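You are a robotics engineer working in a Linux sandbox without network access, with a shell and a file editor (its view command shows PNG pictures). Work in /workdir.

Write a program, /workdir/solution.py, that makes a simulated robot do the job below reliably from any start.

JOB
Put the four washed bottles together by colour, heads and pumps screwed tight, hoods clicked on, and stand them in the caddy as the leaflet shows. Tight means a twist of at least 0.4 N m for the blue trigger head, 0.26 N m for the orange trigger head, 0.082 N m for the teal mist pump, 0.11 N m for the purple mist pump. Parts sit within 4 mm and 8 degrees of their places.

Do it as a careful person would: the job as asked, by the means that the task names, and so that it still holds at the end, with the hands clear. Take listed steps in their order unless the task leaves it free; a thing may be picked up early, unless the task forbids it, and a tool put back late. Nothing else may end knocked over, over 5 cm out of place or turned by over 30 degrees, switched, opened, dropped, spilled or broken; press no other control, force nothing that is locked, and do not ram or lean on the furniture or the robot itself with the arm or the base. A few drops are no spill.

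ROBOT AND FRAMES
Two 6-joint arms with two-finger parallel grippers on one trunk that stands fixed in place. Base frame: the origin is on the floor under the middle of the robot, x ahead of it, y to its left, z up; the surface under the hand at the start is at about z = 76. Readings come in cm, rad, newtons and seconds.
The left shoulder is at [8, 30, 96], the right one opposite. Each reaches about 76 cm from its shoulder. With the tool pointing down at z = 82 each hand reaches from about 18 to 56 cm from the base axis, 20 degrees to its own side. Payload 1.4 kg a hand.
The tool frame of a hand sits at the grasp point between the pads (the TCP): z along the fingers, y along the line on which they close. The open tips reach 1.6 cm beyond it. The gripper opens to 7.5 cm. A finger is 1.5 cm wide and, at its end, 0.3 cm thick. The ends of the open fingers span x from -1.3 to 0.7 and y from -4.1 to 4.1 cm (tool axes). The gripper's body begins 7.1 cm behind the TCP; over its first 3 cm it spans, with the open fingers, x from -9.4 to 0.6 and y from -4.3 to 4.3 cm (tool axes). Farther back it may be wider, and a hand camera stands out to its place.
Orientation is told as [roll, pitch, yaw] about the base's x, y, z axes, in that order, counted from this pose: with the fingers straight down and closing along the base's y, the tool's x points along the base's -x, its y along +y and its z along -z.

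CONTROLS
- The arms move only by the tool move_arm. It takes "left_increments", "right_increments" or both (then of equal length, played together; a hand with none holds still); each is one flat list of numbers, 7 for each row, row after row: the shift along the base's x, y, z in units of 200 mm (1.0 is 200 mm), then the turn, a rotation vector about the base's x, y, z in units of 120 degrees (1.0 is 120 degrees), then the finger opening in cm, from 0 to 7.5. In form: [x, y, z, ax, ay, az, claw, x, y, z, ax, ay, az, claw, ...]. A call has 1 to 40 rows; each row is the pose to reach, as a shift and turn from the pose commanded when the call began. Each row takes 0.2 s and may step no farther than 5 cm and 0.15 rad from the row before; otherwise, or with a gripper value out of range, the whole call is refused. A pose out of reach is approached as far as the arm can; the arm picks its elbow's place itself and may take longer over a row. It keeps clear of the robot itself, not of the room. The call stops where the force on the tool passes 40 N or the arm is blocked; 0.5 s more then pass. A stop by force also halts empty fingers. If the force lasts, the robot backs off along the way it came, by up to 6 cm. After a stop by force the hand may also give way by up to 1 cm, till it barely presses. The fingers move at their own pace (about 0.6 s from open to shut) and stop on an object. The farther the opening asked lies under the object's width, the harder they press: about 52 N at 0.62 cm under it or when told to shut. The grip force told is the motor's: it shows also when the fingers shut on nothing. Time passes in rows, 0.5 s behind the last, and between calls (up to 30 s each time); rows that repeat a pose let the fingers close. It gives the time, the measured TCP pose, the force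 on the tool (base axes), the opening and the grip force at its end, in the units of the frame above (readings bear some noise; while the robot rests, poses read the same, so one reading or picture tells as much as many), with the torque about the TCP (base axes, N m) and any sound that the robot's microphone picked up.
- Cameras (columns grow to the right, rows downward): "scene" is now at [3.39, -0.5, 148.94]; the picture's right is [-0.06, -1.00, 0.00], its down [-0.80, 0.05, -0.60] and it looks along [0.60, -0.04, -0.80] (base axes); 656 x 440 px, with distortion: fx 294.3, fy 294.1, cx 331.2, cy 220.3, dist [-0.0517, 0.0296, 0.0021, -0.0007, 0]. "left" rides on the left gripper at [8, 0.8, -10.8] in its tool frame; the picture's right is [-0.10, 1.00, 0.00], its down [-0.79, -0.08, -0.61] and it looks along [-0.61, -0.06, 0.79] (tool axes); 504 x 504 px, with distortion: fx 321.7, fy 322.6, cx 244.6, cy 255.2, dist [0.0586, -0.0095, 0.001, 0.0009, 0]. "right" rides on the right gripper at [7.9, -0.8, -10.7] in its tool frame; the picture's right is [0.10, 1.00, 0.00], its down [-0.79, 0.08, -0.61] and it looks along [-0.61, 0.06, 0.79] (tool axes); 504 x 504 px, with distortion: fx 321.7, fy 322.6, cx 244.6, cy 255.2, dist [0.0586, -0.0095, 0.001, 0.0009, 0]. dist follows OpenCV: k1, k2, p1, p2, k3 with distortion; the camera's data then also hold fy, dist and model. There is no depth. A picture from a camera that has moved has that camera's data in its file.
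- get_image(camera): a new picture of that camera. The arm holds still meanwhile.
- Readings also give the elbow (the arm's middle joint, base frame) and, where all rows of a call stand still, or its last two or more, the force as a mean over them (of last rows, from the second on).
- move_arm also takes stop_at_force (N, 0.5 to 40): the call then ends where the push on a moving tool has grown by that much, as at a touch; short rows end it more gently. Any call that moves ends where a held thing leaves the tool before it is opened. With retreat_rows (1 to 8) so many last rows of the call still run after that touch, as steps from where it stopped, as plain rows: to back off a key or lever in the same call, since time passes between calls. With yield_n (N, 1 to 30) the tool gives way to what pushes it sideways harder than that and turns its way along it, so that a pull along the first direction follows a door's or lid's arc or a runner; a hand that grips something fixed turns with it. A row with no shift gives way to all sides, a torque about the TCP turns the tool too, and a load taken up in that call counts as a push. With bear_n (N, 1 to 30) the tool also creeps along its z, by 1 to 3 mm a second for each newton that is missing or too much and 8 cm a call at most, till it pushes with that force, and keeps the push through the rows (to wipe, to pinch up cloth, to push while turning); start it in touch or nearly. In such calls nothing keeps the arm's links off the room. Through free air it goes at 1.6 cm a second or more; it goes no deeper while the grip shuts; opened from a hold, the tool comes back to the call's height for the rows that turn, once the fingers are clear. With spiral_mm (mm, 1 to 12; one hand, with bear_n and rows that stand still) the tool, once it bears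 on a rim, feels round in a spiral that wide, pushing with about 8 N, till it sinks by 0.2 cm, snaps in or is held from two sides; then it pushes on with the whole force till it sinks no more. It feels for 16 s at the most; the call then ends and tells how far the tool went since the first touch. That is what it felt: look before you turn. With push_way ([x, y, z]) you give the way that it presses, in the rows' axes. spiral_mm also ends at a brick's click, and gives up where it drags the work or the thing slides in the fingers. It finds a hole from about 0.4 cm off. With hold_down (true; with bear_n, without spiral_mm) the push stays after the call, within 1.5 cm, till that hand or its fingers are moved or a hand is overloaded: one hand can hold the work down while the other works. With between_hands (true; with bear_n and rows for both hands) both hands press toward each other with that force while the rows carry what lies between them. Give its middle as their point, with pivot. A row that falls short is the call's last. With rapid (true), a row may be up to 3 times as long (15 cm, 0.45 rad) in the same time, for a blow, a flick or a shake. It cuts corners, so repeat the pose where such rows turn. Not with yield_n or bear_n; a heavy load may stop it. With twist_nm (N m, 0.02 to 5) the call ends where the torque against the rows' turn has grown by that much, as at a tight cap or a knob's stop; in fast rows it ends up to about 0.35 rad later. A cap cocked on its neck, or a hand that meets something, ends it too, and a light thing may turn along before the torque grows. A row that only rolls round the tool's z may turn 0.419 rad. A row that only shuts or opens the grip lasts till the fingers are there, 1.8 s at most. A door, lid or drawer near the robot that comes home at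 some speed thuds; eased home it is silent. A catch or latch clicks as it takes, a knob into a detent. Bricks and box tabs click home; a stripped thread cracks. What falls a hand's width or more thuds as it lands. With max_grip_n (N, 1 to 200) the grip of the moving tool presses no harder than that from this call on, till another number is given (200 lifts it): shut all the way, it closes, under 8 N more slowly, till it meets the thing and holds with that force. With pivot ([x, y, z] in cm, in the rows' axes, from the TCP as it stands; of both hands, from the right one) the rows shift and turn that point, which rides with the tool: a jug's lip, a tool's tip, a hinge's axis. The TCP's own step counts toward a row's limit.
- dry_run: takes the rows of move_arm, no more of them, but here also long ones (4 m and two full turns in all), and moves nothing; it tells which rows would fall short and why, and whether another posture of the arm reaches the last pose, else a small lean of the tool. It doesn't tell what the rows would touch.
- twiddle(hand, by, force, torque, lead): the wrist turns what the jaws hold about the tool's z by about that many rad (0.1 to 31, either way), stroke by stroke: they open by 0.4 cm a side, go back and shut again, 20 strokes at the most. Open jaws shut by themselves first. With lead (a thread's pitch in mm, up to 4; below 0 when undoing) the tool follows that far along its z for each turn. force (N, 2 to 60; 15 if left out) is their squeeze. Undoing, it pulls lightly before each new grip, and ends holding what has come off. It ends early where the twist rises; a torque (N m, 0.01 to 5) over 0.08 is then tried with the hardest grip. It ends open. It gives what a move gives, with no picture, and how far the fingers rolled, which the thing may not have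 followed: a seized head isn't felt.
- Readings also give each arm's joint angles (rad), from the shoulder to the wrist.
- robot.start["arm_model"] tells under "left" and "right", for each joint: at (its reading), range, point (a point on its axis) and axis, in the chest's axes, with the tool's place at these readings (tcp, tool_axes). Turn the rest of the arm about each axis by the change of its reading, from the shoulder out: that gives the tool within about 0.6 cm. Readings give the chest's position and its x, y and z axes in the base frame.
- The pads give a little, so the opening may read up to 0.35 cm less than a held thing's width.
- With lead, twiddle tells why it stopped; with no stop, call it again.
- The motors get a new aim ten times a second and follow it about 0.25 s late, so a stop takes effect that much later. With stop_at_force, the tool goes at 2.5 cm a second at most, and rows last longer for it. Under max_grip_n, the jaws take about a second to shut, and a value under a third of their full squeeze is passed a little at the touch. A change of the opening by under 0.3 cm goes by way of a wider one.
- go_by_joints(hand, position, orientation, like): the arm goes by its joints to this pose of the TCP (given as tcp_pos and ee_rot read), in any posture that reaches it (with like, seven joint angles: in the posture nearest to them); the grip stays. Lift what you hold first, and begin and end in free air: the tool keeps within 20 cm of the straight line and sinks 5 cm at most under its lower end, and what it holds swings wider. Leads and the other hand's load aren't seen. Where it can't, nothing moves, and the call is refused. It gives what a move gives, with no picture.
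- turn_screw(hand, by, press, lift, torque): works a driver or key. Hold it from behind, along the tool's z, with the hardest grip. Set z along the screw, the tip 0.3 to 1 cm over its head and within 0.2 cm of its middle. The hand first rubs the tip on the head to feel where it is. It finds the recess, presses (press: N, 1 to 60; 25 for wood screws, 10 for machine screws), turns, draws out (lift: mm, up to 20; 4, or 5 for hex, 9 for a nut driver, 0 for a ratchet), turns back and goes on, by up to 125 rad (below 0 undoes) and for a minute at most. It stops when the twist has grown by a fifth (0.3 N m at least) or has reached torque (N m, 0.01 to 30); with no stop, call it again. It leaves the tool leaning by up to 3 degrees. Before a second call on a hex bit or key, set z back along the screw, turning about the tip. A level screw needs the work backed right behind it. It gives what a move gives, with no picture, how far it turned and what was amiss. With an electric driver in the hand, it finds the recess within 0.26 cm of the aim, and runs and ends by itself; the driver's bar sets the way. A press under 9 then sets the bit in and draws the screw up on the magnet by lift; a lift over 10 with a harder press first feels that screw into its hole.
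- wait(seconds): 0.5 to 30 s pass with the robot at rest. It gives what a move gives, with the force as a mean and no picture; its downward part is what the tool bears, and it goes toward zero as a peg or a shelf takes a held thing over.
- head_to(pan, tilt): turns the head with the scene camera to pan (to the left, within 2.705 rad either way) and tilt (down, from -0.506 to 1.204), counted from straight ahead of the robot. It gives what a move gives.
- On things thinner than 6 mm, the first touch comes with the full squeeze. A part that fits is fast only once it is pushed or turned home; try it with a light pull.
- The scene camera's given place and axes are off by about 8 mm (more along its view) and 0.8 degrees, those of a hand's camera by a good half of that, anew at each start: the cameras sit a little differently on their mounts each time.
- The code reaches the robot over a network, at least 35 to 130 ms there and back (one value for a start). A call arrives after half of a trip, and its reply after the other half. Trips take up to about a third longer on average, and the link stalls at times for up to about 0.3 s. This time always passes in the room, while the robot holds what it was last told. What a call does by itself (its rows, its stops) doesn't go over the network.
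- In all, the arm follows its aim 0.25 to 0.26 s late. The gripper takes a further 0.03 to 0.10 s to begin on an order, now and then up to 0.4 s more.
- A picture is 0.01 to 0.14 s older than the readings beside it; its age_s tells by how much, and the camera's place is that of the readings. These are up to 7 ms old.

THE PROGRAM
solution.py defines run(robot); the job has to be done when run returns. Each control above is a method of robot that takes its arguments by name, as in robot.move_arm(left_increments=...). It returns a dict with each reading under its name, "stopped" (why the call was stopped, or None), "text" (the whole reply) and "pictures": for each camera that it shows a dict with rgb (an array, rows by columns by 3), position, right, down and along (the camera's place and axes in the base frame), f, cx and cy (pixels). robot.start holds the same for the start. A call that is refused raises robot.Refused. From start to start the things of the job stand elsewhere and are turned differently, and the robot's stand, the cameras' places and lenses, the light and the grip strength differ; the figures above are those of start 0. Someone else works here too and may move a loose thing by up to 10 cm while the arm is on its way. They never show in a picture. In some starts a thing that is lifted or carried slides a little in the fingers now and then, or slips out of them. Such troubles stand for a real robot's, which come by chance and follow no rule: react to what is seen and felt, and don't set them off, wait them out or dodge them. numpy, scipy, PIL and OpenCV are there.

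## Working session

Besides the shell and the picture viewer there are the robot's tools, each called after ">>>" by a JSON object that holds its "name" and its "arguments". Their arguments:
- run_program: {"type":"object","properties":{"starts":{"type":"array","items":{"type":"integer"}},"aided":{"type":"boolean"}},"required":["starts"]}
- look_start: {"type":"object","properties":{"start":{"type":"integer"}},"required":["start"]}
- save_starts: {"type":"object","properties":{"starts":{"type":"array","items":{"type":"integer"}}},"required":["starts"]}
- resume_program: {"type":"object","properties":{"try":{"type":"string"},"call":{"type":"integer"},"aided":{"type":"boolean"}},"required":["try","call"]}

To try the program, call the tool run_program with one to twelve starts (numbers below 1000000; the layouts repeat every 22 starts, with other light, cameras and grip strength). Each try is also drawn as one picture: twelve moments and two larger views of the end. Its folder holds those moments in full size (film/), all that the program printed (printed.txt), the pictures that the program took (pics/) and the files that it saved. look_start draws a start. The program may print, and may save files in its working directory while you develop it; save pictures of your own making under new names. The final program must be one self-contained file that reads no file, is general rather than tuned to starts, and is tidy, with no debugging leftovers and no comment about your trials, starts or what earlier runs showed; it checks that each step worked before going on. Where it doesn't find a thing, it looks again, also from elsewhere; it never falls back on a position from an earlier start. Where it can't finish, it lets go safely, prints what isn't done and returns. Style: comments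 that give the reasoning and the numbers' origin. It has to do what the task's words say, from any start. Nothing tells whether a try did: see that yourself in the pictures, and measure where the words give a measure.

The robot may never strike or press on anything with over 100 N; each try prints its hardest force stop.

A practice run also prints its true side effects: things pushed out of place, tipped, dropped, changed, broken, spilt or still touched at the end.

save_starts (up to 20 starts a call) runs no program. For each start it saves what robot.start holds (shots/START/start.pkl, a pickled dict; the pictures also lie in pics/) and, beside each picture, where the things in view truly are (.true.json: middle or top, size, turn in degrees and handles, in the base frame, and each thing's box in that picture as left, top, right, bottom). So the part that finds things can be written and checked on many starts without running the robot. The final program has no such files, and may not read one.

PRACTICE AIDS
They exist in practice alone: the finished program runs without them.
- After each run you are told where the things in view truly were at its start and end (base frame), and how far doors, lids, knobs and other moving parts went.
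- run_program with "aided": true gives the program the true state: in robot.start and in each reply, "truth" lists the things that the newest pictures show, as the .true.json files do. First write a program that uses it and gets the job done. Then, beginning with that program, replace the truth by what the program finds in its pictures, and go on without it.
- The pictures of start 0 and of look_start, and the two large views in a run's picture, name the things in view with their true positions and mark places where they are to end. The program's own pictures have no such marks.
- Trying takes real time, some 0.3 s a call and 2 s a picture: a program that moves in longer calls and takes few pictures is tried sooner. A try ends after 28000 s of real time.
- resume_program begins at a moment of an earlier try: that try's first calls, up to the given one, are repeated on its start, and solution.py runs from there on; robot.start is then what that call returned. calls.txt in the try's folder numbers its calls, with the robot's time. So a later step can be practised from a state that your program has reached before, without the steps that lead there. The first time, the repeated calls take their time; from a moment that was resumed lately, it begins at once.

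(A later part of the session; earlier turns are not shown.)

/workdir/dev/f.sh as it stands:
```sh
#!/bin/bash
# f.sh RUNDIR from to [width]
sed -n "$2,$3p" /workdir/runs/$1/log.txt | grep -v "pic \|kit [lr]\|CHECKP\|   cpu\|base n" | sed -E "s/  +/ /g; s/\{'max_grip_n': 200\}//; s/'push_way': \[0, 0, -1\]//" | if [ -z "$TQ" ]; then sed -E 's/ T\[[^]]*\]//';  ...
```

>>> {"name": "run_program", "arguments": {"starts": [110,111,112,113,119,120,121,124,126]}}

```text
start 110: the program ran to its end; ended at 1629 s after 917 calls; force stops 0; side effects: none; picture: runs/034_start110/film.png
truly, at the start (base frame, cm): blue sprayer body middle [42.0, 21.7, 82.4], turned -70.0 degrees; teal mister body middle [34.8, 6.4, 81.0], turned -31.0 degrees; purple mister body middle [41.7, 35.1, 81.0], turned -114.0 degrees; orange sprayer body middle [49.7, 36.5, 82.4], turned 51.0 degrees; blue trigger head middle [55.4, -20.0, 84.7], turned 0.0 degrees; orange trigger head middle [58.9, -29.9, 78.1], turned 24.0 degrees; teal mist pump middle [45.5, -20.0, 82.6], turned -90.0 degrees; purple mist pump middle [45.5, -27.0, 82.6], turned -90.0 degrees; teal spray hood middle [35.6, -13.3, 77.8], turned 3.0 degrees; purple spray hood middle [33.3, -23.3, 77.8], turned 51.0 degrees; left bench drawer middle [49.8, 23.0, 63.3], slid to 0.0 (shut 0.0, open 31.0); right bench drawer middle [49.8, -39.0, 63.3], slid to 0.0 (shut 0.0, open 31.0); brown work mat middle [47.5, 0.0, 81.3], turned -90.0 degrees; bottle caddy middle [49.5, 0.0, 78.4], turned -90.0 degrees; bottle leaflet middle [73.5, -15.0, 89.3], turned -90.0 degrees; sponge middle [70.0, 53.0, 77.6]
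truly, at the end (base frame, cm): blue sprayer body middle [49.7, 10.2, 83.2], turned -47.0 degrees; teal mister body middle [49.6, 2.6, 81.8], turned -137.0 degrees; purple mister body middle [49.6, -2.9, 81.8], turned -95.0 degrees; orange sprayer body middle [49.4, -10.2, 83.2], turned 51.0 degrees; blue trigger head middle [49.7, 10.8, 85.8], turned -90.0 degrees; orange trigger head middle [49.4, -9.6, 85.8], turned -89.0 degrees; teal mist pump middle [49.6, 2.6, 83.3], turned -122.0 degrees; purple mist pump middle [49.6, -2.9, 83.3], turned -73.0 degrees; teal spray hood middle [49.6, 2.6, 87.7], turned 127.0 degrees; purple spray hood middle [49.6, -2.9, 87.7], turned -71.0 degrees; blue gym shorts middle [50.7, 72.9, 79.5], its own corners (two of the hem, then the upper outer ends) [[51.9, 77.2, 76.1], [40.2, 76.5, 76.1], [39.0, 65.6, 76.5], [53.6, 63.1, 76.2]], the middle of its top edge [43.3, 70.3, 76.2], 18% lying open
truly, parts that move: left bench drawer slides from 0 (shut) to 310 (open) mm: 0 at the start, 0 to 0 on the way, 0 at the end; right bench drawer slides from 0 (shut) to 310 (open) mm: 0 at the start, 0 to 0 on the way, 0 at the end; kitchen scale tare button slides from 0 (shut) to 2 (open) mm: -0 at the start, -0 to -0 on the way, -0 at the end
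the orange head is not where it was; trying again
the blue bottle does not go into its hole; trying again
All four bottles stand finished in the caddy.

start 111: the program ran to its end; ended at 2438 s after 1131 calls; force stops 0; side effects: none; picture: runs/034_start111/film.png
truly, at the start (base frame, cm): blue sprayer body middle [52.9, 12.9, 82.4], turned -35.0 degrees; teal mister body middle [60.9, 7.1, 81.0], turned 124.0 degrees; purple mister body middle [60.3, -1.1, 81.0], turned -74.0 degrees; orange sprayer body middle [37.2, -1.2, 82.4], turned 164.0 degrees; blue trigger head middle [52.1, -35.9, 79.0], turned 92.0 degrees; orange trigger head middle [54.5, -55.5, 82.5], turned -90.0 degrees; teal mist pump middle [45.5, -35.0, 82.6], turned -90.0 degrees; purple mist pump middle [45.5, -42.0, 82.6], turned -90.0 degrees; teal spray hood middle [41.4, -30.8, 77.8], turned 85.0 degrees; purple spray hood middle [34.4, -40.0, 77.8], turned 83.0 degrees; blue gym shorts middle [50.7, 57.9, 79.5], its own corners (two of the hem, then the upper outer ends) [[51.9, 62.2, 76.1], [40.3, 61.5, 76.1], [39.1, 50.6, 76.5], [53.7, 48.1, 76.2]], the middle of its top edge [43.3, 55.3, 76.2], 18% lying open
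truly, at the end (base frame, cm): teal mister body middle [49.6, -12.3, 81.8], turned -161.0 degrees; purple mister body middle [49.6, -17.7, 81.8], turned 45.0 degrees; orange sprayer body middle [49.5, -25.4, 83.2], turned 34.0 degrees; blue trigger head middle [54.8, 15.0, 79.0], turned 99.0 degrees; orange trigger head middle [49.5, -24.8, 85.8], turned -91.0 degrees; teal mist pump middle [49.6, -12.3, 83.3], turned -60.0 degrees; purple mist pump middle [49.6, -17.7, 83.3], turned -21.0 degrees; teal spray hood middle [49.6, -12.3, 87.7], turned -109.0 degrees; purple spray hood middle [49.6, -17.7, 87.7], turned -131.0 degrees; blue gym shorts middle [50.7, 57.9, 79.5], its own corners (two of the hem, then the upper outer ends) [[51.9, 62.2, 76.1], [40.3, 61.5, 76.1], [39.1, 50.6, 76.5], [53.7, 48.1, 76.2]], the middle of its top edge [43.3, 55.3, 76.2], 18% lying open
truly, parts that move: left bench drawer slides from 0 (shut) to 310 (open) mm: 0 at the start, 0 to 0 on the way, 0 at the end; right bench drawer slides from 0 (shut) to 310 (open) mm: 0 at the start, 0 to 0 on the way, 0 at the end; kitchen scale tare button slides from 0 (shut) to 2 (open) mm: -0 at the start, -0 to -0 on the way, -0 at the end; soap pump slides from 0 (shut) to 13 (open) mm: -0 at the start, -0 to -0 on the way, -0 at the end
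the purple hood is not where it was; trying again
neither a grasp nor a push frees the purple hood; trying again
neither a grasp nor a push frees the purple hood; trying again
the blue body is not where it was; trying again
the blue body is nowhere to be seen; trying again
the blue body is nowhere to be seen; trying again
the blue body is nowhere to be seen; trying again
the blue body is nowhere to be seen; trying again
Not done: find the blue body

start 112: the program ran to its end; ended at 1560 s after 881 calls; force stops 0; side effects: none; picture: runs/034_start112/film.png
truly, at the start (base frame, cm): blue sprayer body middle [54.4, 29.4, 82.4], turned -47.0 degrees; teal mister body middle [63.4, 2.7, 77.8], turned -95.0 degrees; purple mister body middle [28.0, 7.1, 81.0], turned -159.0 degrees; orange sprayer body middle [45.1, 15.2, 82.4], turned -109.0 degrees; blue trigger head middle [54.3, -20.6, 78.8], turned 171.0 degrees; orange trigger head middle [52.1, -34.2, 79.3], turned -77.0 degrees; teal mist pump middle [40.5, -25.0, 82.6], turned -90.0 degrees; purple mist pump middle [40.5, -32.0, 82.6], turned -90.0 degrees; teal spray hood middle [25.8, -27.4, 77.2], turned -159.0 degrees; purple spray hood middle [33.5, -33.2, 77.8], turned 128.0 degrees; blue gym shorts middle [45.7, 67.9, 79.5], its own corners (two of the hem, then the upper outer ends) [[46.9, 72.2, 76.1], [35.3, 71.5, 76.1], [34.1, 60.6, 76.5], [48.7, 58.1, 76.2]], the middle of its top edge [38.3, 65.3, 76.2], 18% lying open; sponge middle [65.0, 48.0, 77.6]; right bench drawer middle [44.8, -44.0, 63.3], slid to 0.0 (shut 0.0, open 31.0)
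truly, at the end (base frame, cm): blue sprayer body middle [44.4, 5.2, 83.2], turned -162.0 degrees; teal mister body middle [44.5, -2.1, 81.8], turned 123.0 degrees; purple mister body middle [44.6, -7.9, 81.8], turned 177.0 degrees; orange sprayer body middle [44.4, -15.3, 83.2], turned 153.0 degrees; blue trigger head middle [44.4, 5.9, 85.8], turned -91.0 degrees; orange trigger head middle [44.4, -14.7, 85.8], turned -90.0 degrees; teal mist pump middle [44.5, -2.1, 83.3], turned -174.0 degrees; purple mist pump middle [44.6, -7.9, 83.3], turned 74.0 degrees; teal spray hood middle [44.5, -2.1, 87.7], turned 19.0 degrees; purple spray hood middle [44.6, -7.9, 87.7], turned -68.0 degrees; blue gym shorts middle [45.7, 67.9, 79.5], its own corners (two of the hem, then the upper outer ends) [[46.9, 72.2, 76.1], [35.3, 71.5, 76.1], [34.1, 60.6, 76.5], [48.7, 58.1, 76.2]], the middle of its top edge [38.3, 65.3, 76.2], 18% lying open
truly, parts that move: right bench drawer slides from 0 (shut) to 310 (open) mm: 0 at the start, 0 to 0 on the way, 0 at the end; left bench drawer slides from 0 (shut) to 310 (open) mm: 0 at the start, 0 to 0 on the way, 0 at the end
the blue body slipped in the fingers; trying again
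All four bottles stand finished in the caddy.

start 113: the program ran to its end; ended at 1314 s after 745 calls; force stops 0; side effects: none; picture: runs/034_start113/film.png
truly, at the start (base frame, cm): blue sprayer body middle [57.2, 5.3, 82.4], turned -50.0 degrees; teal mister body middle [35.9, -16.3, 81.0], turned -129.0 degrees; purple mister body middle [29.9, 8.3, 81.0], turned -41.0 degrees; orange sprayer body middle [28.2, -3.4, 82.4], turned 130.0 degrees; blue trigger head middle [50.4, -30.0, 84.7], turned 0.0 degrees; orange trigger head middle [53.0, -39.5, 78.2], turned 34.0 degrees; teal mist pump middle [40.5, -30.2, 82.6], turned -90.0 degrees; purple mist pump middle [40.5, -37.0, 82.6], turned -90.0 degrees; teal spray hood middle [31.0, -27.0, 77.8], turned -179.0 degrees; purple spray hood middle [35.0, -34.7, 77.8], turned -111.0 degrees; brown work mat middle [42.5, -10.0, 81.3], turned -90.0 degrees; bottle caddy middle [44.5, -10.0, 78.4], turned -90.0 degrees; bottle leaflet middle [68.5, -25.0, 89.3], turned -90.0 degrees; sponge middle [65.0, 43.0, 77.6]; left bench drawer middle [44.8, 13.0, 63.3], slid to 0.0 (shut 0.0, open 31.0); right bench drawer middle [44.8, -49.0, 63.3], slid to 0.0 (shut 0.0, open 31.0)
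truly, at the end (base frame, cm): blue sprayer body middle [44.6, 0.3, 83.2], turned -13.0 degrees; teal mister body middle [44.6, -7.2, 81.8], turned -176.0 degrees; purple mister body middle [44.6, -12.9, 81.8], turned 41.0 degrees; orange sprayer body middle [44.6, -20.2, 83.2], turned -122.0 degrees; blue trigger head middle [44.6, 0.9, 85.8], turned -90.0 degrees; orange trigger head middle [44.6, -19.6, 85.8], turned -91.0 degrees; teal mist pump middle [44.6, -7.2, 83.3], turned 174.0 degrees; purple mist pump middle [44.6, -12.9, 83.3], turned -96.0 degrees; teal spray hood middle [44.6, -7.2, 87.7], turned 5.0 degrees; purple spray hood middle [44.6, -12.9, 87.7], turned 103.0 degrees; blue gym shorts middle [45.7, 62.9, 79.5], its own corners (two of the hem, then the upper outer ends) [[46.9, 67.2, 76.1], [35.2, 66.5, 76.1], [34.0, 55.6, 76.5], [48.6, 53.1, 76.2]], the middle of its top edge [38.3, 60.3, 76.2], 18% lying open
truly, parts that move: left bench drawer slides from 0 (shut) to 310 (open) mm: 0 at the start, 0 to 0 on the way, 0 at the end; right bench drawer slides from 0 (shut) to 310 (open) mm: 0 at the start, 0 to 0 on the way, 0 at the end; kitchen scale tare button slides from 0 (shut) to 2 (open) mm: -0 at the start, -0 to -0 on the way, -0 at the end
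All four bottles stand finished in the caddy.

start 119: the program ran to its end; ended at 1353 s after 768 calls; force stops 0; side effects: none; picture: runs/034_start119/film.png
truly, at the start (base frame, cm): blue sprayer body middle [68.0, 2.2, 78.8], turned -83.0 degrees; teal mister body middle [32.1, 0.0, 81.0], turned -176.0 degrees; purple mister body middle [30.2, 13.1, 81.0], turned 84.0 degrees; orange sprayer body middle [44.3, 11.0, 82.4], turned 115.0 degrees; blue trigger head middle [50.4, -35.0, 84.7], turned 0.0 degrees; orange trigger head middle [46.0, -53.6, 78.4], turned 49.0 degrees; teal mist pump middle [40.4, -35.2, 82.6], turned -83.0 degrees; purple mist pump middle [40.5, -42.0, 82.6], turned -90.0 degrees; teal spray hood middle [29.5, -36.9, 77.8], turned 116.0 degrees; purple spray hood middle [25.2, -41.0, 77.1], turned 85.0 degrees; sponge middle [65.0, 38.0, 77.6]; blue gym shorts middle [45.7, 57.9, 79.5], its own corners (two of the hem, then the upper outer ends) [[46.9, 62.2, 76.1], [35.2, 61.5, 76.1], [34.0, 50.6, 76.5], [48.6, 48.1, 76.2]], the middle of its top edge [38.3, 55.3, 76.2], 18% lying open; left bench drawer middle [44.8, 8.0, 63.3], slid to 0.0 (shut 0.0, open 31.0); right bench drawer middle [44.8, -54.0, 63.3], slid to 0.0 (shut 0.0, open 31.0)
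truly, at the end (base frame, cm): blue sprayer body middle [44.5, -5.0, 83.2], turned -62.0 degrees; teal mister body middle [44.5, -12.3, 81.8], turned -159.0 degrees; purple mister body middle [44.6, -17.9, 81.8], turned 31.0 degrees; orange sprayer body middle [44.5, -25.2, 83.2], turned -24.0 degrees; blue trigger head middle [44.6, -4.3, 85.8], turned -91.0 degrees; orange trigger head middle [44.5, -24.6, 85.8], turned -90.0 degrees; teal mist pump middle [44.5, -12.3, 83.3], turned -84.0 degrees; purple mist pump middle [44.6, -17.9, 83.3], turned 121.0 degrees; teal spray hood middle [44.5, -12.3, 87.7], turned 166.0 degrees; purple spray hood middle [44.6, -17.9, 87.7], turned -94.0 degrees; blue gym shorts middle [45.7, 57.9, 79.5], its own corners (two of the hem, then the upper outer ends) [[46.9, 62.2, 76.1], [35.2, 61.5, 76.1], [34.0, 50.6, 76.5], [48.6, 48.1, 76.2]], the middle of its top edge [38.3, 55.3, 76.2], 18% lying open
truly, parts that move: left bench drawer slides from 0 (shut) to 310 (open) mm: 0 at the start, 0 to 0 on the way, 0 at the end; right bench drawer slides from 0 (shut) to 310 (open) mm: 0 at the start, 0 to 0 on the way, 0 at the end; kitchen scale tare button slides from 0 (shut) to 2 (open) mm: -0 at the start, -0 to -0 on the way, -0 at the end
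All four bottles stand finished in the caddy.

start 120: the program ran to its end; ended at 1548 s after 873 calls; force stops 0; side effects: none; picture: runs/034_start120/film.png
truly, at the start (base frame, cm): blue sprayer body middle [58.8, 19.0, 82.4], turned 72.0 degrees; teal mister body middle [39.7, 23.2, 81.0], turned 11.0 degrees; purple mister body middle [38.8, 32.0, 81.0], turned -86.0 degrees; orange sprayer body middle [40.4, 8.7, 82.4], turned 103.0 degrees; blue trigger head middle [58.7, -22.9, 78.9], turned 166.0 degrees; orange trigger head middle [59.0, -39.0, 78.1], turned 24.0 degrees; teal mist pump middle [45.5, -25.0, 82.6], turned -90.0 degrees; purple mist pump middle [45.5, -32.0, 82.6], turned -90.0 degrees; teal spray hood middle [39.2, -21.4, 77.8], turned 115.0 degrees; purple spray hood middle [34.1, -29.2, 77.8], turned 167.0 degrees; blue gym shorts middle [50.7, 67.9, 79.5], its own corners (two of the hem, then the upper outer ends) [[51.9, 72.2, 76.1], [40.3, 71.5, 76.1], [39.1, 60.6, 76.5], [53.7, 58.1, 76.2]], the middle of its top edge [43.3, 65.3, 76.2], 18% lying open; right bench drawer middle [49.8, -44.0, 63.3], slid to 0.0 (shut 0.0, open 31.0)
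truly, at the end (base frame, cm): blue sprayer body middle [49.4, 5.1, 83.2], turned 6.0 degrees; teal mister body middle [49.5, -2.3, 81.8], turned -71.0 degrees; purple mister body middle [49.6, -7.8, 81.8], turned 180.0 degrees; orange sprayer body middle [49.4, -15.2, 83.2], turned 12.0 degrees; blue trigger head middle [49.4, 5.7, 85.8], turned -90.0 degrees; orange trigger head middle [49.4, -14.6, 85.8], turned -90.0 degrees; teal mist pump middle [49.5, -2.3, 83.3], turned 135.0 degrees; purple mist pump middle [49.6, -7.8, 83.3], turned 39.0 degrees; teal spray hood middle [49.5, -2.3, 87.7], turned 140.0 degrees; purple spray hood middle [49.6, -7.8, 87.7], turned -55.0 degrees; blue gym shorts middle [50.7, 67.9, 79.5], its own corners (two of the hem, then the upper outer ends) [[51.9, 72.2, 76.1], [40.3, 71.5, 76.1], [39.1, 60.6, 76.5], [53.7, 58.1, 76.2]], the middle of its top edge [43.3, 65.3, 76.2], 18% lying open
truly, parts that move: right bench drawer slides from 0 (shut) to 310 (open) mm: 0 at the start, 0 to 0 on the way, 0 at the end; left bench drawer slides from 0 (shut) to 310 (open) mm: 0 at the start, 0 to 0 on the way, 0 at the end; kitchen scale tare button slides from 0 (shut) to 2 (open) mm: -0 at the start, -0 to -0 on the way, -0 at the end
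the orange head is not where it was; trying again
All four bottles stand finished in the caddy.

start 121: the program ran to its end; ended at 1358 s after 747 calls; force stops 0; side effects: none; picture: runs/034_start121/film.png
truly, at the start (base frame, cm): blue sprayer body middle [44.2, 3.6, 82.4], turned 14.0 degrees; teal mister body middle [45.4, 31.4, 81.0], turned -34.0 degrees; purple mister body middle [38.5, 19.5, 81.0], turned 43.0 degrees; orange sprayer body middle [46.9, 19.3, 82.4], turned 153.0 degrees; blue trigger head middle [60.4, -20.0, 84.7], turned 0.0 degrees; orange trigger head middle [55.0, -34.8, 79.0], turned -84.0 degrees; teal mist pump middle [50.5, -20.0, 82.6], turned -90.0 degrees; purple mist pump middle [50.5, -27.0, 82.6], turned -90.0 degrees; teal spray hood middle [36.3, -18.2, 77.2], turned 124.0 degrees; purple spray hood middle [44.9, -28.6, 77.8], turned -43.0 degrees; left bench drawer middle [54.8, 23.0, 63.3], slid to 0.0 (shut 0.0, open 31.0); right bench drawer middle [54.8, -39.0, 63.3], slid to 0.0 (shut 0.0, open 31.0); brown work mat middle [52.5, 0.0, 81.3], turned -90.0 degrees; bottle caddy middle [54.5, 0.0, 78.4], turned -90.0 degrees; bottle leaflet middle [78.5, -15.0, 89.3], turned -90.0 degrees; sponge middle [75.0, 53.0, 77.6]
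truly, at the end (base frame, cm): blue sprayer body middle [54.6, 10.3, 83.2], turned 71.0 degrees; teal mister body middle [54.5, 2.9, 81.8], turned -88.0 degrees; purple mister body middle [54.6, -2.6, 81.8], turned -142.0 degrees; orange sprayer body middle [54.5, -10.1, 83.2], turned 69.0 degrees; blue trigger head middle [54.6, 10.9, 85.8], turned -89.0 degrees; orange trigger head middle [54.5, -9.5, 85.8], turned -89.0 degrees; teal mist pump middle [54.5, 2.9, 83.3], turned -176.0 degrees; purple mist pump middle [54.6, -2.6, 83.3], turned 58.0 degrees; teal spray hood middle [54.5, 2.9, 87.7], turned 10.0 degrees; purple spray hood middle [54.6, -2.6, 87.7], turned -63.0 degrees; blue gym shorts middle [55.7, 72.9, 79.5], its own corners (two of the hem, then the upper outer ends) [[56.9, 77.2, 76.1], [45.2, 76.5, 76.1], [44.0, 65.6, 76.5], [58.6, 63.1, 76.2]], the middle of its top edge [48.3, 70.3, 76.2], 18% lying open
truly, parts that move: left bench drawer slides from 0 (shut) to 310 (open) mm: 0 at the start, 0 to 0 on the way, 0 at the end; right bench drawer slides from 0 (shut) to 310 (open) mm: 0 at the start, 0 to 0 on the way, 0 at the end; kitchen scale tare button slides from 0 (shut) to 2 (open) mm: -0 at the start, -0 to -0 on the way, -0 at the end
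All four bottles stand finished in the caddy.

start 124: the program ran to its end; ended at 1385 s after 794 calls; force stops 0; side effects: none; picture: runs/034_start124/film.png
truly, at the start (base frame, cm): blue sprayer body middle [48.1, 15.4, 82.4], turned -173.0 degrees; teal mister body middle [33.3, -10.5, 81.0], turned -25.0 degrees; purple mister body middle [68.2, 21.7, 77.6], turned 89.0 degrees; orange sprayer body middle [46.7, 31.4, 82.4], turned 103.0 degrees; blue trigger head middle [53.7, -24.4, 82.9], turned -163.0 degrees; orange trigger head middle [51.3, -41.1, 78.5], turned -162.0 degrees; teal mist pump middle [45.4, -25.0, 82.6], turned -89.0 degrees; purple mist pump middle [45.5, -32.0, 82.6], turned -90.0 degrees; teal spray hood middle [34.6, -25.4, 77.8], turned 153.0 degrees; purple spray hood middle [41.0, -39.6, 77.8], turned 174.0 degrees; brown work mat middle [47.5, -5.0, 81.3], turned -90.0 degrees; bottle caddy middle [49.5, -5.0, 78.4], turned -90.0 degrees; left bench drawer middle [49.8, 18.0, 63.3], slid to 0.0 (shut 0.0, open 31.0); right bench drawer middle [49.8, -44.0, 63.3], slid to 0.0 (shut 0.0, open 31.0); bottle leaflet middle [73.5, -20.0, 89.3], turned -90.0 degrees; sponge middle [70.0, 48.0, 77.6]
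truly, at the end (base frame, cm): blue sprayer body middle [49.5, 5.4, 83.2], turned 144.0 degrees; teal mister body middle [49.6, -2.3, 81.8], turned -94.0 degrees; purple mister body middle [49.4, -7.7, 81.8], turned -18.0 degrees; orange sprayer body middle [49.5, -15.1, 83.2], turned -34.0 degrees; blue trigger head middle [49.5, 6.0, 85.8], turned -90.0 degrees; orange trigger head middle [49.5, -14.5, 85.8], turned -91.0 degrees; teal mist pump middle [49.6, -2.3, 83.3], turned -157.0 degrees; purple mist pump middle [49.4, -7.7, 83.3], turned -171.0 degrees; teal spray hood middle [49.6, -2.3, 87.7], turned -151.0 degrees; purple spray hood middle [49.4, -7.7, 87.7], turned 152.0 degrees; blue gym shorts middle [50.7, 67.9, 79.5], its own corners (two of the hem, then the upper outer ends) [[51.9, 72.2, 76.1], [40.2, 71.5, 76.1], [39.0, 60.6, 76.5], [53.6, 58.1, 76.2]], the middle of its top edge [43.3, 65.3, 76.2], 18% lying open
truly, parts that move: left bench drawer slides from 0 (shut) to 310 (open) mm: 0 at the start, 0 to 0 on the way, 0 at the end; right bench drawer slides from 0 (shut) to 310 (open) mm: 0 at the start, 0 to 0 on the way, 0 at the end
the teal bottle does not go into its hole; trying again
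All four bottles stand finished in the caddy.

start 126: the program ran to its end; ended at 1284 s after 717 calls; force stops 0; side effects: none; picture: runs/034_start126/film.png
truly, at the start (base frame, cm): blue sprayer body middle [55.2, 15.2, 82.4], turned 158.0 degrees; teal mister body middle [31.2, 0.0, 81.0], turned -29.0 degrees; purple mister body middle [56.0, 33.6, 81.0], turned -94.0 degrees; orange sprayer body middle [35.5, 35.4, 82.4], turned 106.0 degrees; blue trigger head middle [50.4, -20.0, 84.7], turned 0.0 degrees; orange trigger head middle [54.5, -33.4, 78.0], turned 9.0 degrees; teal mist pump middle [40.5, -20.0, 82.6], turned -90.0 degrees; purple mist pump middle [40.5, -27.0, 82.6], turned -90.0 degrees; teal spray hood middle [25.5, -15.3, 77.2], turned -75.0 degrees; purple spray hood middle [25.4, -19.8, 77.2], turned 10.0 degrees; left bench drawer middle [44.8, 23.0, 63.3], slid to 0.0 (shut 0.0, open 31.0); right bench drawer middle [44.8, -39.0, 63.3], slid to 0.0 (shut 0.0, open 31.0); bottle caddy middle [44.5, 0.0, 78.4], turned -90.0 degrees; brown work mat middle [42.5, 0.0, 81.3], turned -90.0 degrees; sponge middle [65.0, 53.0, 77.6]; bottle leaflet middle [68.5, -15.0, 89.3], turned -90.0 degrees
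truly, at the end (base frame, cm): blue sprayer body middle [44.6, 10.2, 83.2], turned 73.0 degrees; teal mister body middle [44.4, 2.8, 81.8], turned 57.0 degrees; purple mister body middle [44.6, -2.9, 81.8], turned 71.0 degrees; orange sprayer body middle [44.6, -10.3, 83.2], turned 32.0 degrees; blue trigger head middle [44.6, 10.8, 85.8], turned -91.0 degrees; orange trigger head middle [44.6, -9.7, 85.8], turned -91.0 degrees; teal mist pump middle [44.4, 2.8, 83.3], turned -25.0 degrees; purple mist pump middle [44.6, -2.9, 83.3], turned -78.0 degrees; teal spray hood middle [44.4, 2.8, 87.7], turned 75.0 degrees; purple spray hood middle [44.6, -2.9, 87.7], turned -82.0 degrees; blue gym shorts middle [45.7, 72.9, 79.5], its own corners (two of the hem, then the upper outer ends) [[46.9, 77.2, 76.1], [35.2, 76.5, 76.1], [34.0, 65.6, 76.5], [48.6, 63.1, 76.2]], the middle of its top edge [38.3, 70.3, 76.2], 18% lying open
truly, parts that move: left bench drawer slides from 0 (shut) to 310 (open) mm: 0 at the start, 0 to 0 on the way, 0 at the end; right bench drawer slides from 0 (shut) to 310 (open) mm: 0 at the start, 0 to 0 on the way, 0 at the end; kitchen scale tare button slides from 0 (shut) to 2 (open) mm: -0 at the start, -0 to -0 on the way, -0 at the end
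All four bottles stand finished in the caddy.
```

```bash
cd /workdir; sort -k2 -n /tmp/mem.log | tail -2; grep -n "STEP\|FAILED\|BUG\|PUSH" runs/034_start111/log.txt | cut -c1-200; ls runs/034_start111 | head -50
```

```text
16:48:52 2462 1522 311 296 291 275 275 275 264 254 239 25 15 15 
16:47:52 2482 1502 313 296 291 275 273 272 264 261 239 25 15 15 
44:   STEP screw the teal pump on
170:   STEP tighten the teal pump
211:   STEP put the teal hood on
273:   STEP click the teal hood on
297:   STEP stand the teal bottle in the caddy
360:   STEP screw the purple pump on
422:   PUSH blue head right [  5.7  -17.46  78.14] [ 0.49 -0.06 -0.87] [ 0.82 -6.95  0.  ] [  6.95 -26.67  78.54] [ 0.63  0.75 -0.2 ]
443:   STEP screw the purple pump on
447:   PUSH blue head right [  7.95 -24.66  79.06] [ 0.71 -0.13 -0.69] [-2.47 -1.71  0.  ] [  2.95 -26.59  78.56] [ 0.94  0.27 -0.21]
470:   STEP screw the purple pump on
474:   PUSH blue head right [  6.38 -21.03  77.28] [ 0.47 -0.12 -0.87] [ 0.54 -3.96  0.  ] [  2.54 -28.5   78.59] [ 0.98  0.03 -0.22]
494:   STEP screw the purple pump on
498:   PUSH blue head right [  7.46 -23.71  78.38] [ 0.64 -0.12 -0.76] [-1.86 -5.71  0.  ] [  1.3  -28.87  78.53] [ 0.98 -0.01 -0.19]
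520:   STEP screw the purple pump on
524:   PUSH blue head right [  5.39 -30.83  79.28] [ 0.66  0.37 -0.66] [-2.6  1.5  0. ] [  0.88 -28.27  78.53] [ 0.93 -0.32 -0.19]
545:   STEP screw the purple pump on
549:   PUSH blue head right [  3.38 -26.39  78.87] [ 0.28  0.13 -0.95] [-1.14 -1.64  0.  ] [  0.78 -29.39  78.53] [ 0.96 -0.2  -0.19]
576:   STEP screw the purple pump on
580:   PUSH blue head right [  6.56 -29.67  78.15] [ 0.58  0.54 -0.62] [-1.59  1.21  0.  ] [ -0.52 -29.22  78.52] [ 0.98 -0.05 -0.18]
607:   STEP screw the purple pump on
611:   PUSH blue head right [ -0.45 -26.29  78.1 ] [-0.01  0.02 -1.  ] [-0.38 -2.98  0.  ] [ -0.57 -31.16  78.54] [ 0.93  0.31 -0.2 ]
638:   STEP screw the purple pump on
642:   PUSH blue head right [  1.15 -36.07  77.36] [ 0.47  0.06 -0.88] [1.35 1.48 0.  ] [ -0.73 -29.03  78.55] [ 0.95 -0.22 -0.2 ]
665:   STEP screw the purple pump on
669:   PUSH blue head right [ -2.06 -32.74  77.25] [ 0.14  0.09 -0.99] [ 1.98 -0.26  0.  ] [ -0.15 -29.37  78.53] [ 0.98 -0.11 -0.19]
696:   STEP screw the purple pump on
700:   PUSH blue head right [  5.34 -29.46  78.14] [ 0.45 -0.05 -0.89] [-0.99 -0.15  0.  ] [ -1.02 -29.17  78.52] [ 0.98 -0.09 -0.19]
724:   STEP screw the purple pump on
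728:   PUSH blue head right [ -0.24 -26.74  78.81] [ 0.06 -0.04 -1.  ] [-0.47 -0.88  0.  ] [ -1.19 -29.2   78.58] [ 0.97 -0.06 -0.22]
756:   STEP screw the purple pump on
760:   PUSH blue head right [ -0.8  -31.35  77.4 ] [ 0.67  0.42 -0.62] [ 3.65 -1.64  0.  ] [  0.3  -31.69  78.53] [ 0.84  0.51 -0.19]
781:   STEP screw the purple pump on
785:   PUSH blue head right [  2.45 -26.31  78.04] [ 0.17 -0.22 -0.96] [-0.01 -1.    0.  ] [  0.79 -29.06  78.52] [ 0.98 -0.04 -0.18]
813:   STEP screw the purple pump on
817:   PUSH blue head right [  2.98 -26.61  78.09] [ 0.21 -0.18 -0.96] [-1.25 -2.73  0.  ] [  0.16 -31.21  78.54] [ 0.91  0.35 -0.2 ]
844:   STEP screw the purple pump on
848:   PUSH blue head right [  0.6  -36.32  77.19] [ 0.34  0.02 -0.94] [2.76 2.9  0.  ] [ -0.71 -28.54  78.52] [ 0.98 -0.05 -0.19]
870:   STEP screw the purple pump on
938:   STEP tighten the purple pump
979:   STEP put the purple hood on
1008:   FAILED the purple hood is not where it was
1019:   STEP put the purple hood on
1023:   FAILED neither a grasp nor a push frees the purple hood
1025:   STEP put the purple hood on
1029:   FAILED neither a grasp nor a push frees the purple hood
1031:   STEP screw the blue head on
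1120:   FAILED the blue body is not where it was
1247:   STEP find the blue body
1250:   FAILED the blue body is nowhere to be seen
1266:   STEP screw the orange head on
1488:   STEP screw the orange head on
1625:   STEP tighten the orange head
1696:   STEP stand the orange bottle in the caddy
1738:   STEP put the purple hood on
1789:   STEP click the purple hood on
1811:   STEP stand the purple bottle in the caddy
1980:   STEP find the blue body
1983:   FAILED the blue body is nowhere to be seen
2097:   STEP find the blue body
2100:   FAILED the blue body is nowhere to be seen
2207:   STEP find the blue body
2210:   FAILED the blue body is nowhere to be seen
calls.txt
cp_f1.pkl
cp_f2.pkl
cp_f3.pkl
cp_f4.pkl
cp_f5.pkl
cp_f6.pkl
cp_f7.pkl
cp_f8.pkl
cp_s1.pkl
cp_s10.pkl
cp_s11.pkl
cp_s12.pkl
cp_s13.pkl
cp_s14.pkl
cp_s15.pkl
cp_s16.pkl
cp_s17.pkl
cp_s18.pkl
cp_s19.pkl
cp_s2.pkl
cp_s20.pkl
cp_s21.pkl
cp_s22.pkl
cp_s23.pkl
cp_s24.pkl
cp_s25.pkl
cp_s26.pkl
cp_s27.pkl
cp_s28.pkl
cp_s29.pkl
cp_s3.pkl
cp_s30.pkl
cp_s31.pkl
cp_s32.pkl
cp_s33.pkl
cp_s34.pkl
cp_s35.pkl
cp_s36.pkl
cp_s37.pkl
cp_s38.pkl
cp_s4.pkl
cp_s5.pkl
cp_s6.pkl
cp_s7.pkl
cp_s8.pkl
cp_s9.pkl
film
film.png
fits
```

View /workdir/runs/034_start111/film.png

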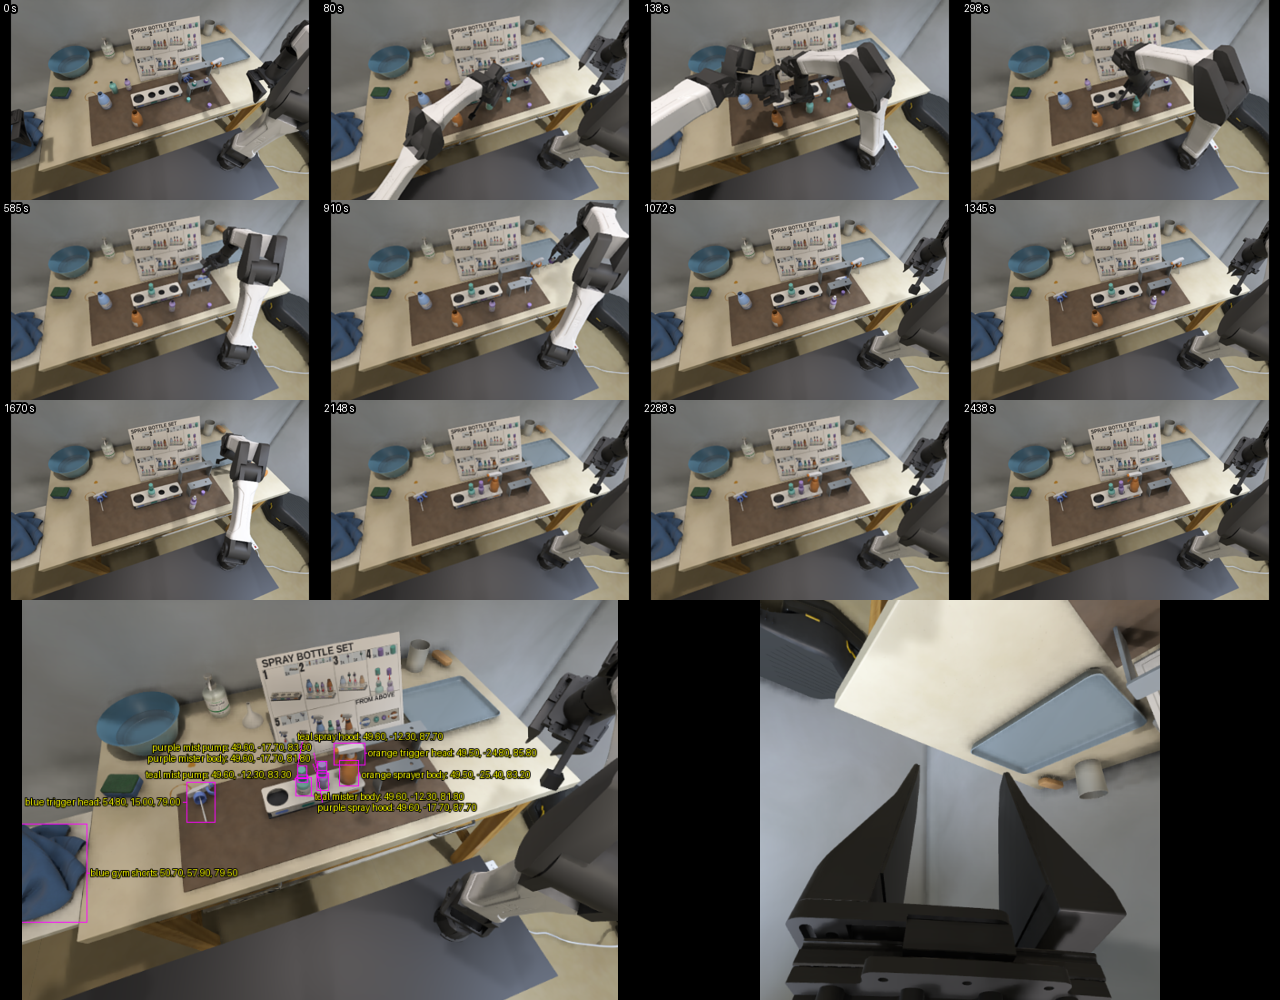

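```bash
cd /workdir; bash dev/f.sh 034_start111 1031 1130 220; ls runs/034_start111/pics | wc -l
```

```text
 STEP screw the blue head on
 PICK blue head right tube m2.6 op+0.9 z-8.6 | tilt53 az43 p[ -8.8 -27.6 80.5] lw0.54
 #567 t1098.7 r n14 p[33.87, -48.55, 89.41] F[-1.2, 2.1, 0.2] o3.57/0.1 
 #568 t1099.9 r n1 p[33.87, -48.54, 89.44] F[0.9, 1.4, -1.5] o1.27/0.2  
 fit155 blue head n169 sup0.98 d[-0. 0. -0.08] r[ 0.9 -0.4 0.2] -> [ -0.51 -28.31 78.45] ax[ 0.98 -0.11 -0.19] 
 #570 t1101.6 r n4 p[37.17, -45.9, 81.88] F[0.1, 0.2, 2.6] o1.27/0.2 
 fit156 blue head n63 sup0.97 d[ 0.1 -0.04 0.1 ] r[0.3 0.6 1.2] -> [ -0.41 -28.41 78.66] ax[ 0.98 -0.09 -0.2 ] 
 #572 t1102.8 r n2 p[37.93, -45.44, 81.75] F[-2.6, 3.2, 0.9] o1.27/0.1 
 #573 t1103.9 r n2 p[38.78, -44.77, 81.18] F[0.1, -0.3, 1.2] o1.27/0.1 
 #574 t1104.9 r n2 p[38.62, -44.76, 81.13] F[0.3, -0.9, 1.2] o1.27/0.1 
 #575 t1105.9 r n2 p[38.61, -44.74, 81.09] F[-1.3, 0.7, -0.1] o1.27/0.0 
 #576 t1107.6 r n4 p[40.23, -43.47, 79.91] F[-0.5, -0.7, 0.8] o1.27/0.0 {'stop_at_force': 20} 
 #577 t1108.6 r n2 p[40.14, -43.43, 79.72] F[-0.6, -0.2, 0.2] o1.27/0.0 
 #578 t1109.6 r n1 p[40.09, -43.37, 79.62] F[0.8, 0.2, 0.9] o0.29/57.8  
 #579 t1112.0 r n9 p[39.41, -42.78, 80.4] F[-0.6, 1.8, 0.9] o0.27/57.4 {'stop_at_force': 20} 
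 lag [-0.02 0.04 -0.03 -0. -0.01 0.01] [-0.6 1.8 0.9]
 #580 t1114.3 r n8 p[38.66, -42.01, 81.15] F[-3.4, 2.2, 1.7] o0.27/58.1 {'stop_at_force': 20} 
 lag [ 0.02 -0.03 -0.01 0. -0. -0. ] [-3.4 2.2 1.7]
 #581 t1116.3 r n7 p[38.08, -41.29, 81.99] F[-1.6, 1.3, 0.7] o0.27/58.3 {'stop_at_force': 20} 
 lag [-0.09 -0.05 -0.01 -0. 0.01 0. ] [-1.6 1.3 0.7]
 #582 t1117.6 r n3 p[37.38, -42.08, 82.0] F[-0.1, 1.5, 0.8] o0.27/57.7 {'stop_at_force': 20} 
 lag [-0.15 -0.12 -0.01 -0. 0. -0. ] [-0.1 1.5 0.8]
 #583 t1118.9 r n3 p[36.53, -43.2, 82.03] F[-0.1, -0.1, 0.5] o0.27/58.2 {'stop_at_force': 20} 
 lag [-0.01 0.1 0.08 -0. 0. -0. ] [-0.1 -0.1 0.5]
 #584 t1120.1 r n3 p[35.7, -43.88, 82.22] F[2.0, -3.0, -1.2] o0.27/57.9 {'stop_at_force': 20} 
 lag [ 0.04 -0.07 -0.11 -0. -0.01 -0. ] [ 2. -3. -1.2]
 #585 t1121.5 r n4 p[34.34, -44.26, 82.17] F[0.2, 0.0, 0.4] o0.27/58.4 {'stop_at_force': 20} 
 lag [-0.03 0.02 0.11 0.01 0. 0.01] [0.2 0. 0.4]
 #586 t1123.2 r n5 p[33.07, -44.41, 82.43] F[-1.6, 1.9, -0.4] o0.27/57.5 {'stop_at_force': 20} 
 lag [-0.1 -0.08 0.01 -0. -0. -0. ] [-1.6 1.9 -0.4]
 #587 t1124.7 r n4 p[31.62, -44.78, 82.64] F[-3.0, 4.1, 0.7] o0.27/58.2 {'stop_at_force': 20} 
 lag [-0.06 -0. -0.05 -0. 0. 0. ] [-3. 4.1 0.7]
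 #588 t1126.0 r n3 p[30.31, -44.68, 82.8] F[3.4, -3.1, -1.7] o0.27/57.8 {'stop_at_force': 20} 
 lag [ 0.08 -0.07 0.01 -0. -0. 0. ] [ 3.4 -3.1 -1.7]
 #589 t1127.2 r n3 p[29.24, -44.75, 83.05] F[0.9, -0.7, -2.7] o0.27/58.2 {'stop_at_force': 20} 
 lag [-0.02 -0.02 -0. 0. -0. -0. ] [ 0.9 -0.7 -2.7]
 #590 t1128.5 r n3 p[28.02, -44.71, 83.27] F[2.0, -2.4, -1.0] o0.27/57.9 {'stop_at_force': 20} 
 lag [-0.01 0. 0.01 -0. -0. 0.01] [ 2. -2.4 -1. ]
 #591 t1129.7 r n3 p[26.83, -44.68, 83.51] F[1.7, -2.6, -1.1] o0.27/57.8 {'stop_at_force': 20} 
 lag [-0.04 -0.05 -0.03 0. 0. -0.01] [ 1.7 -2.6 -1.1]
 PICK blue body left neck m2.1 op+0.6 z11.5 | tilt85 az-54 p[ 3.1 28.2 88.3] lw0.34 -> tilt86 az-51 p[-14. -24.2 88.1] lw0.11
 #593 t1135.2 r n20 p[40.55, -68.84, 87.9] F[4.9, -4.3, -0.5] o0.27/57.9 
 #594 t1139.5 l n18 p[47.68, 20.72, 92.6] F[0.6, 0.2, 1.4] o7.5/0.1 
 #595 t1140.5 l n1 p[47.67, 20.72, 92.52] F[-1.0, 0.2, -0.2] o3.02/0.1  
 fit157 blue body n67 sup0.91 d[0.03 0.26 0.11] r[ 0. -0.1 0. ] -> [ 3.33 28.16 76.71] ax[-0. -0. 1.] 
 #597 t1142.2 l n4 p[50.74, 16.43, 87.98] F[-0.6, 1.0, 3.1] o3.02/0.0 
 fit158 blue body n138 sup0.93 d[ 0.08 -0.26 -0.05] r[-0.9 -0.1 -0. ] -> [ 3.4 27.81 76.55] ax[-0. 0.01 1. ] 
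 #599 t1143.5 l n2 p[51.56, 15.49, 87.84] F[-1.5, 0.7, 0.3] o3.02/0.0 
 #600 t1144.5 l n2 p[52.06, 14.52, 87.88] F[-1.8, 0.4, 1.5] o3.02/0.1 
 #601 t1145.5 l n2 p[52.16, 14.58, 87.77] F[-1.4, -1.0, 0.9] o3.02/0.1 
 #602 t1147.1 l n3 p[53.52, 12.67, 87.73] F[-1.6, 0.5, 1.1] o3.02/0.1 {'stop_at_force': 20} 
 #603 t1148.1 l n1 p[53.55, 12.64, 87.72] F[0.0, 0.7, 0.4] o2.36/57.9  
 #604 t1150.0 l n4 p[53.5, 12.65, 90.35] F[-1.1, 0.6, -2.6] o2.36/57.6 {'stop_at_force': 25} 
 fit159 blue body n167 sup0.96 d[-0.03 0. 0.09] r[-0.3 0.1 0. ] -> [ 3.22 27.71 79.26] ax[0.01 0.02 1. ] 
 #606 t1157.4 l n32 p[35.59, -39.5, 92.22] F[-2.2, 7.8, 0.6] o2.36/58.0 
 fit160 blue body n167 sup0.95 d[ 0.04 -0.14 0.04] r[-1. -0.3 -0. ] -> [-13.81 -24.63 80.11] ax[-0.01 0. 1. ] 
 #608 t1158.8 l n2 p[35.73, -39.51, 91.93] F[-4.3, 9.8, 1.7] o2.36/58.1 
 #609 t1159.8 l n2 p[35.81, -39.53, 91.84] F[-0.4, 4.1, 0.8] o2.36/57.9 
 #610 t1160.8 l n2 p[35.89, -39.38, 91.54] F[0.5, -2.7, -0.7] o2.36/58.1 
 #611 t1161.8 l n2 p[35.87, -39.36, 91.59] F[-0.3, 0.7, -0.6] o2.36/58.1 
 #612 t1163.4 l n3 p[35.72, -39.53, 89.72] F[-0.3, 1.5, 0.8] o2.36/57.6 {'stop_at_force': 20} 
 #613 t1164.4 l n2 p[35.8, -39.39, 88.9] F[0.4, -1.6, -0.5] o2.36/58.3 
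 #614 t1165.4 l n2 p[35.86, -39.49, 89.15] F[-0.8, 2.4, 0.0] o2.36/58.3 
 #615 t1166.5 l n2 p[35.75, -39.5, 88.77] F[-2.0, 6.8, 1.4] o2.36/57.8 {'stop_at_force': 20} 
 #616 t1167.9 l n4 p[35.88, -39.67, 88.61] F[-2.5, 7.3, 3.4] o2.36/58.3 {'bear_n': 3, } 
 #617 t1168.9 l n1 p[35.8, -39.54, 88.03] F[-3.6, 9.5, 1.9] o3.06/0.0  
 #618 t1172.0 l n12 p[32.98, -35.91, 87.8] F[3.3, -7.0, -2.7] o3.06/0.1 
 blue body MISSING
 fit161 blue body n152 sup0.27 d[0.02 0.04 0.01] r[ 0. -0.1 -0. ] -> [-13.53 -24.81 76.61] ax[-0. -0. 1.] 
 fit162 blue body n160 sup0.43 d[0.04 0.93 0.06] r[-0. -0.1 -0. ] -> [-13.51 -23.92 76.66] ax[-0. 0. 1.] 
 fit163 blue body n164 sup0.40 d[-0.39 1.7 -0.01] r[-0.2 0.3 0. ] -> [-13.98 -23.17 76.59] ax[0.01 0. 1. ] 
 FAILED the blue body is not where it was
 #620 t1173.7 l n3 p[32.71, -36.49, 89.37] F[2.7, -7.7, -2.8] o3.06/0.0 {'stop_at_force': 25} ['heard: thud, thud'] 
 #621 t1182.2 l n38 p[25.8, 54.72, 107.79] F[2.2, 0.6, 2.6] o3.06/0.0 
 #622 t1191.0 r n40 p[54.96, 5.5, 101.02] F[2.5, 0.8, 1.9] o0.27/58.0 
 #623 t1194.0 r n12 p[47.64, 16.1, 85.62] F[1.5, 1.4, 0.0] o0.27/58.2 
 #625 t1195.2 r n2 p[47.62, 16.22, 85.18] F[-0.3, -0.6, 0.6] o0.27/58.2 
 #626 t1196.2 r n2 p[47.5, 16.27, 84.97] F[-1.0, -2.3, 0.7] o0.27/58.2 
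 #627 t1197.8 r n3 p[47.46, 16.46, 82.76] F[0.1, 0.2, 1.8] o0.27/57.7 {'stop_at_force': 20} 
578
```

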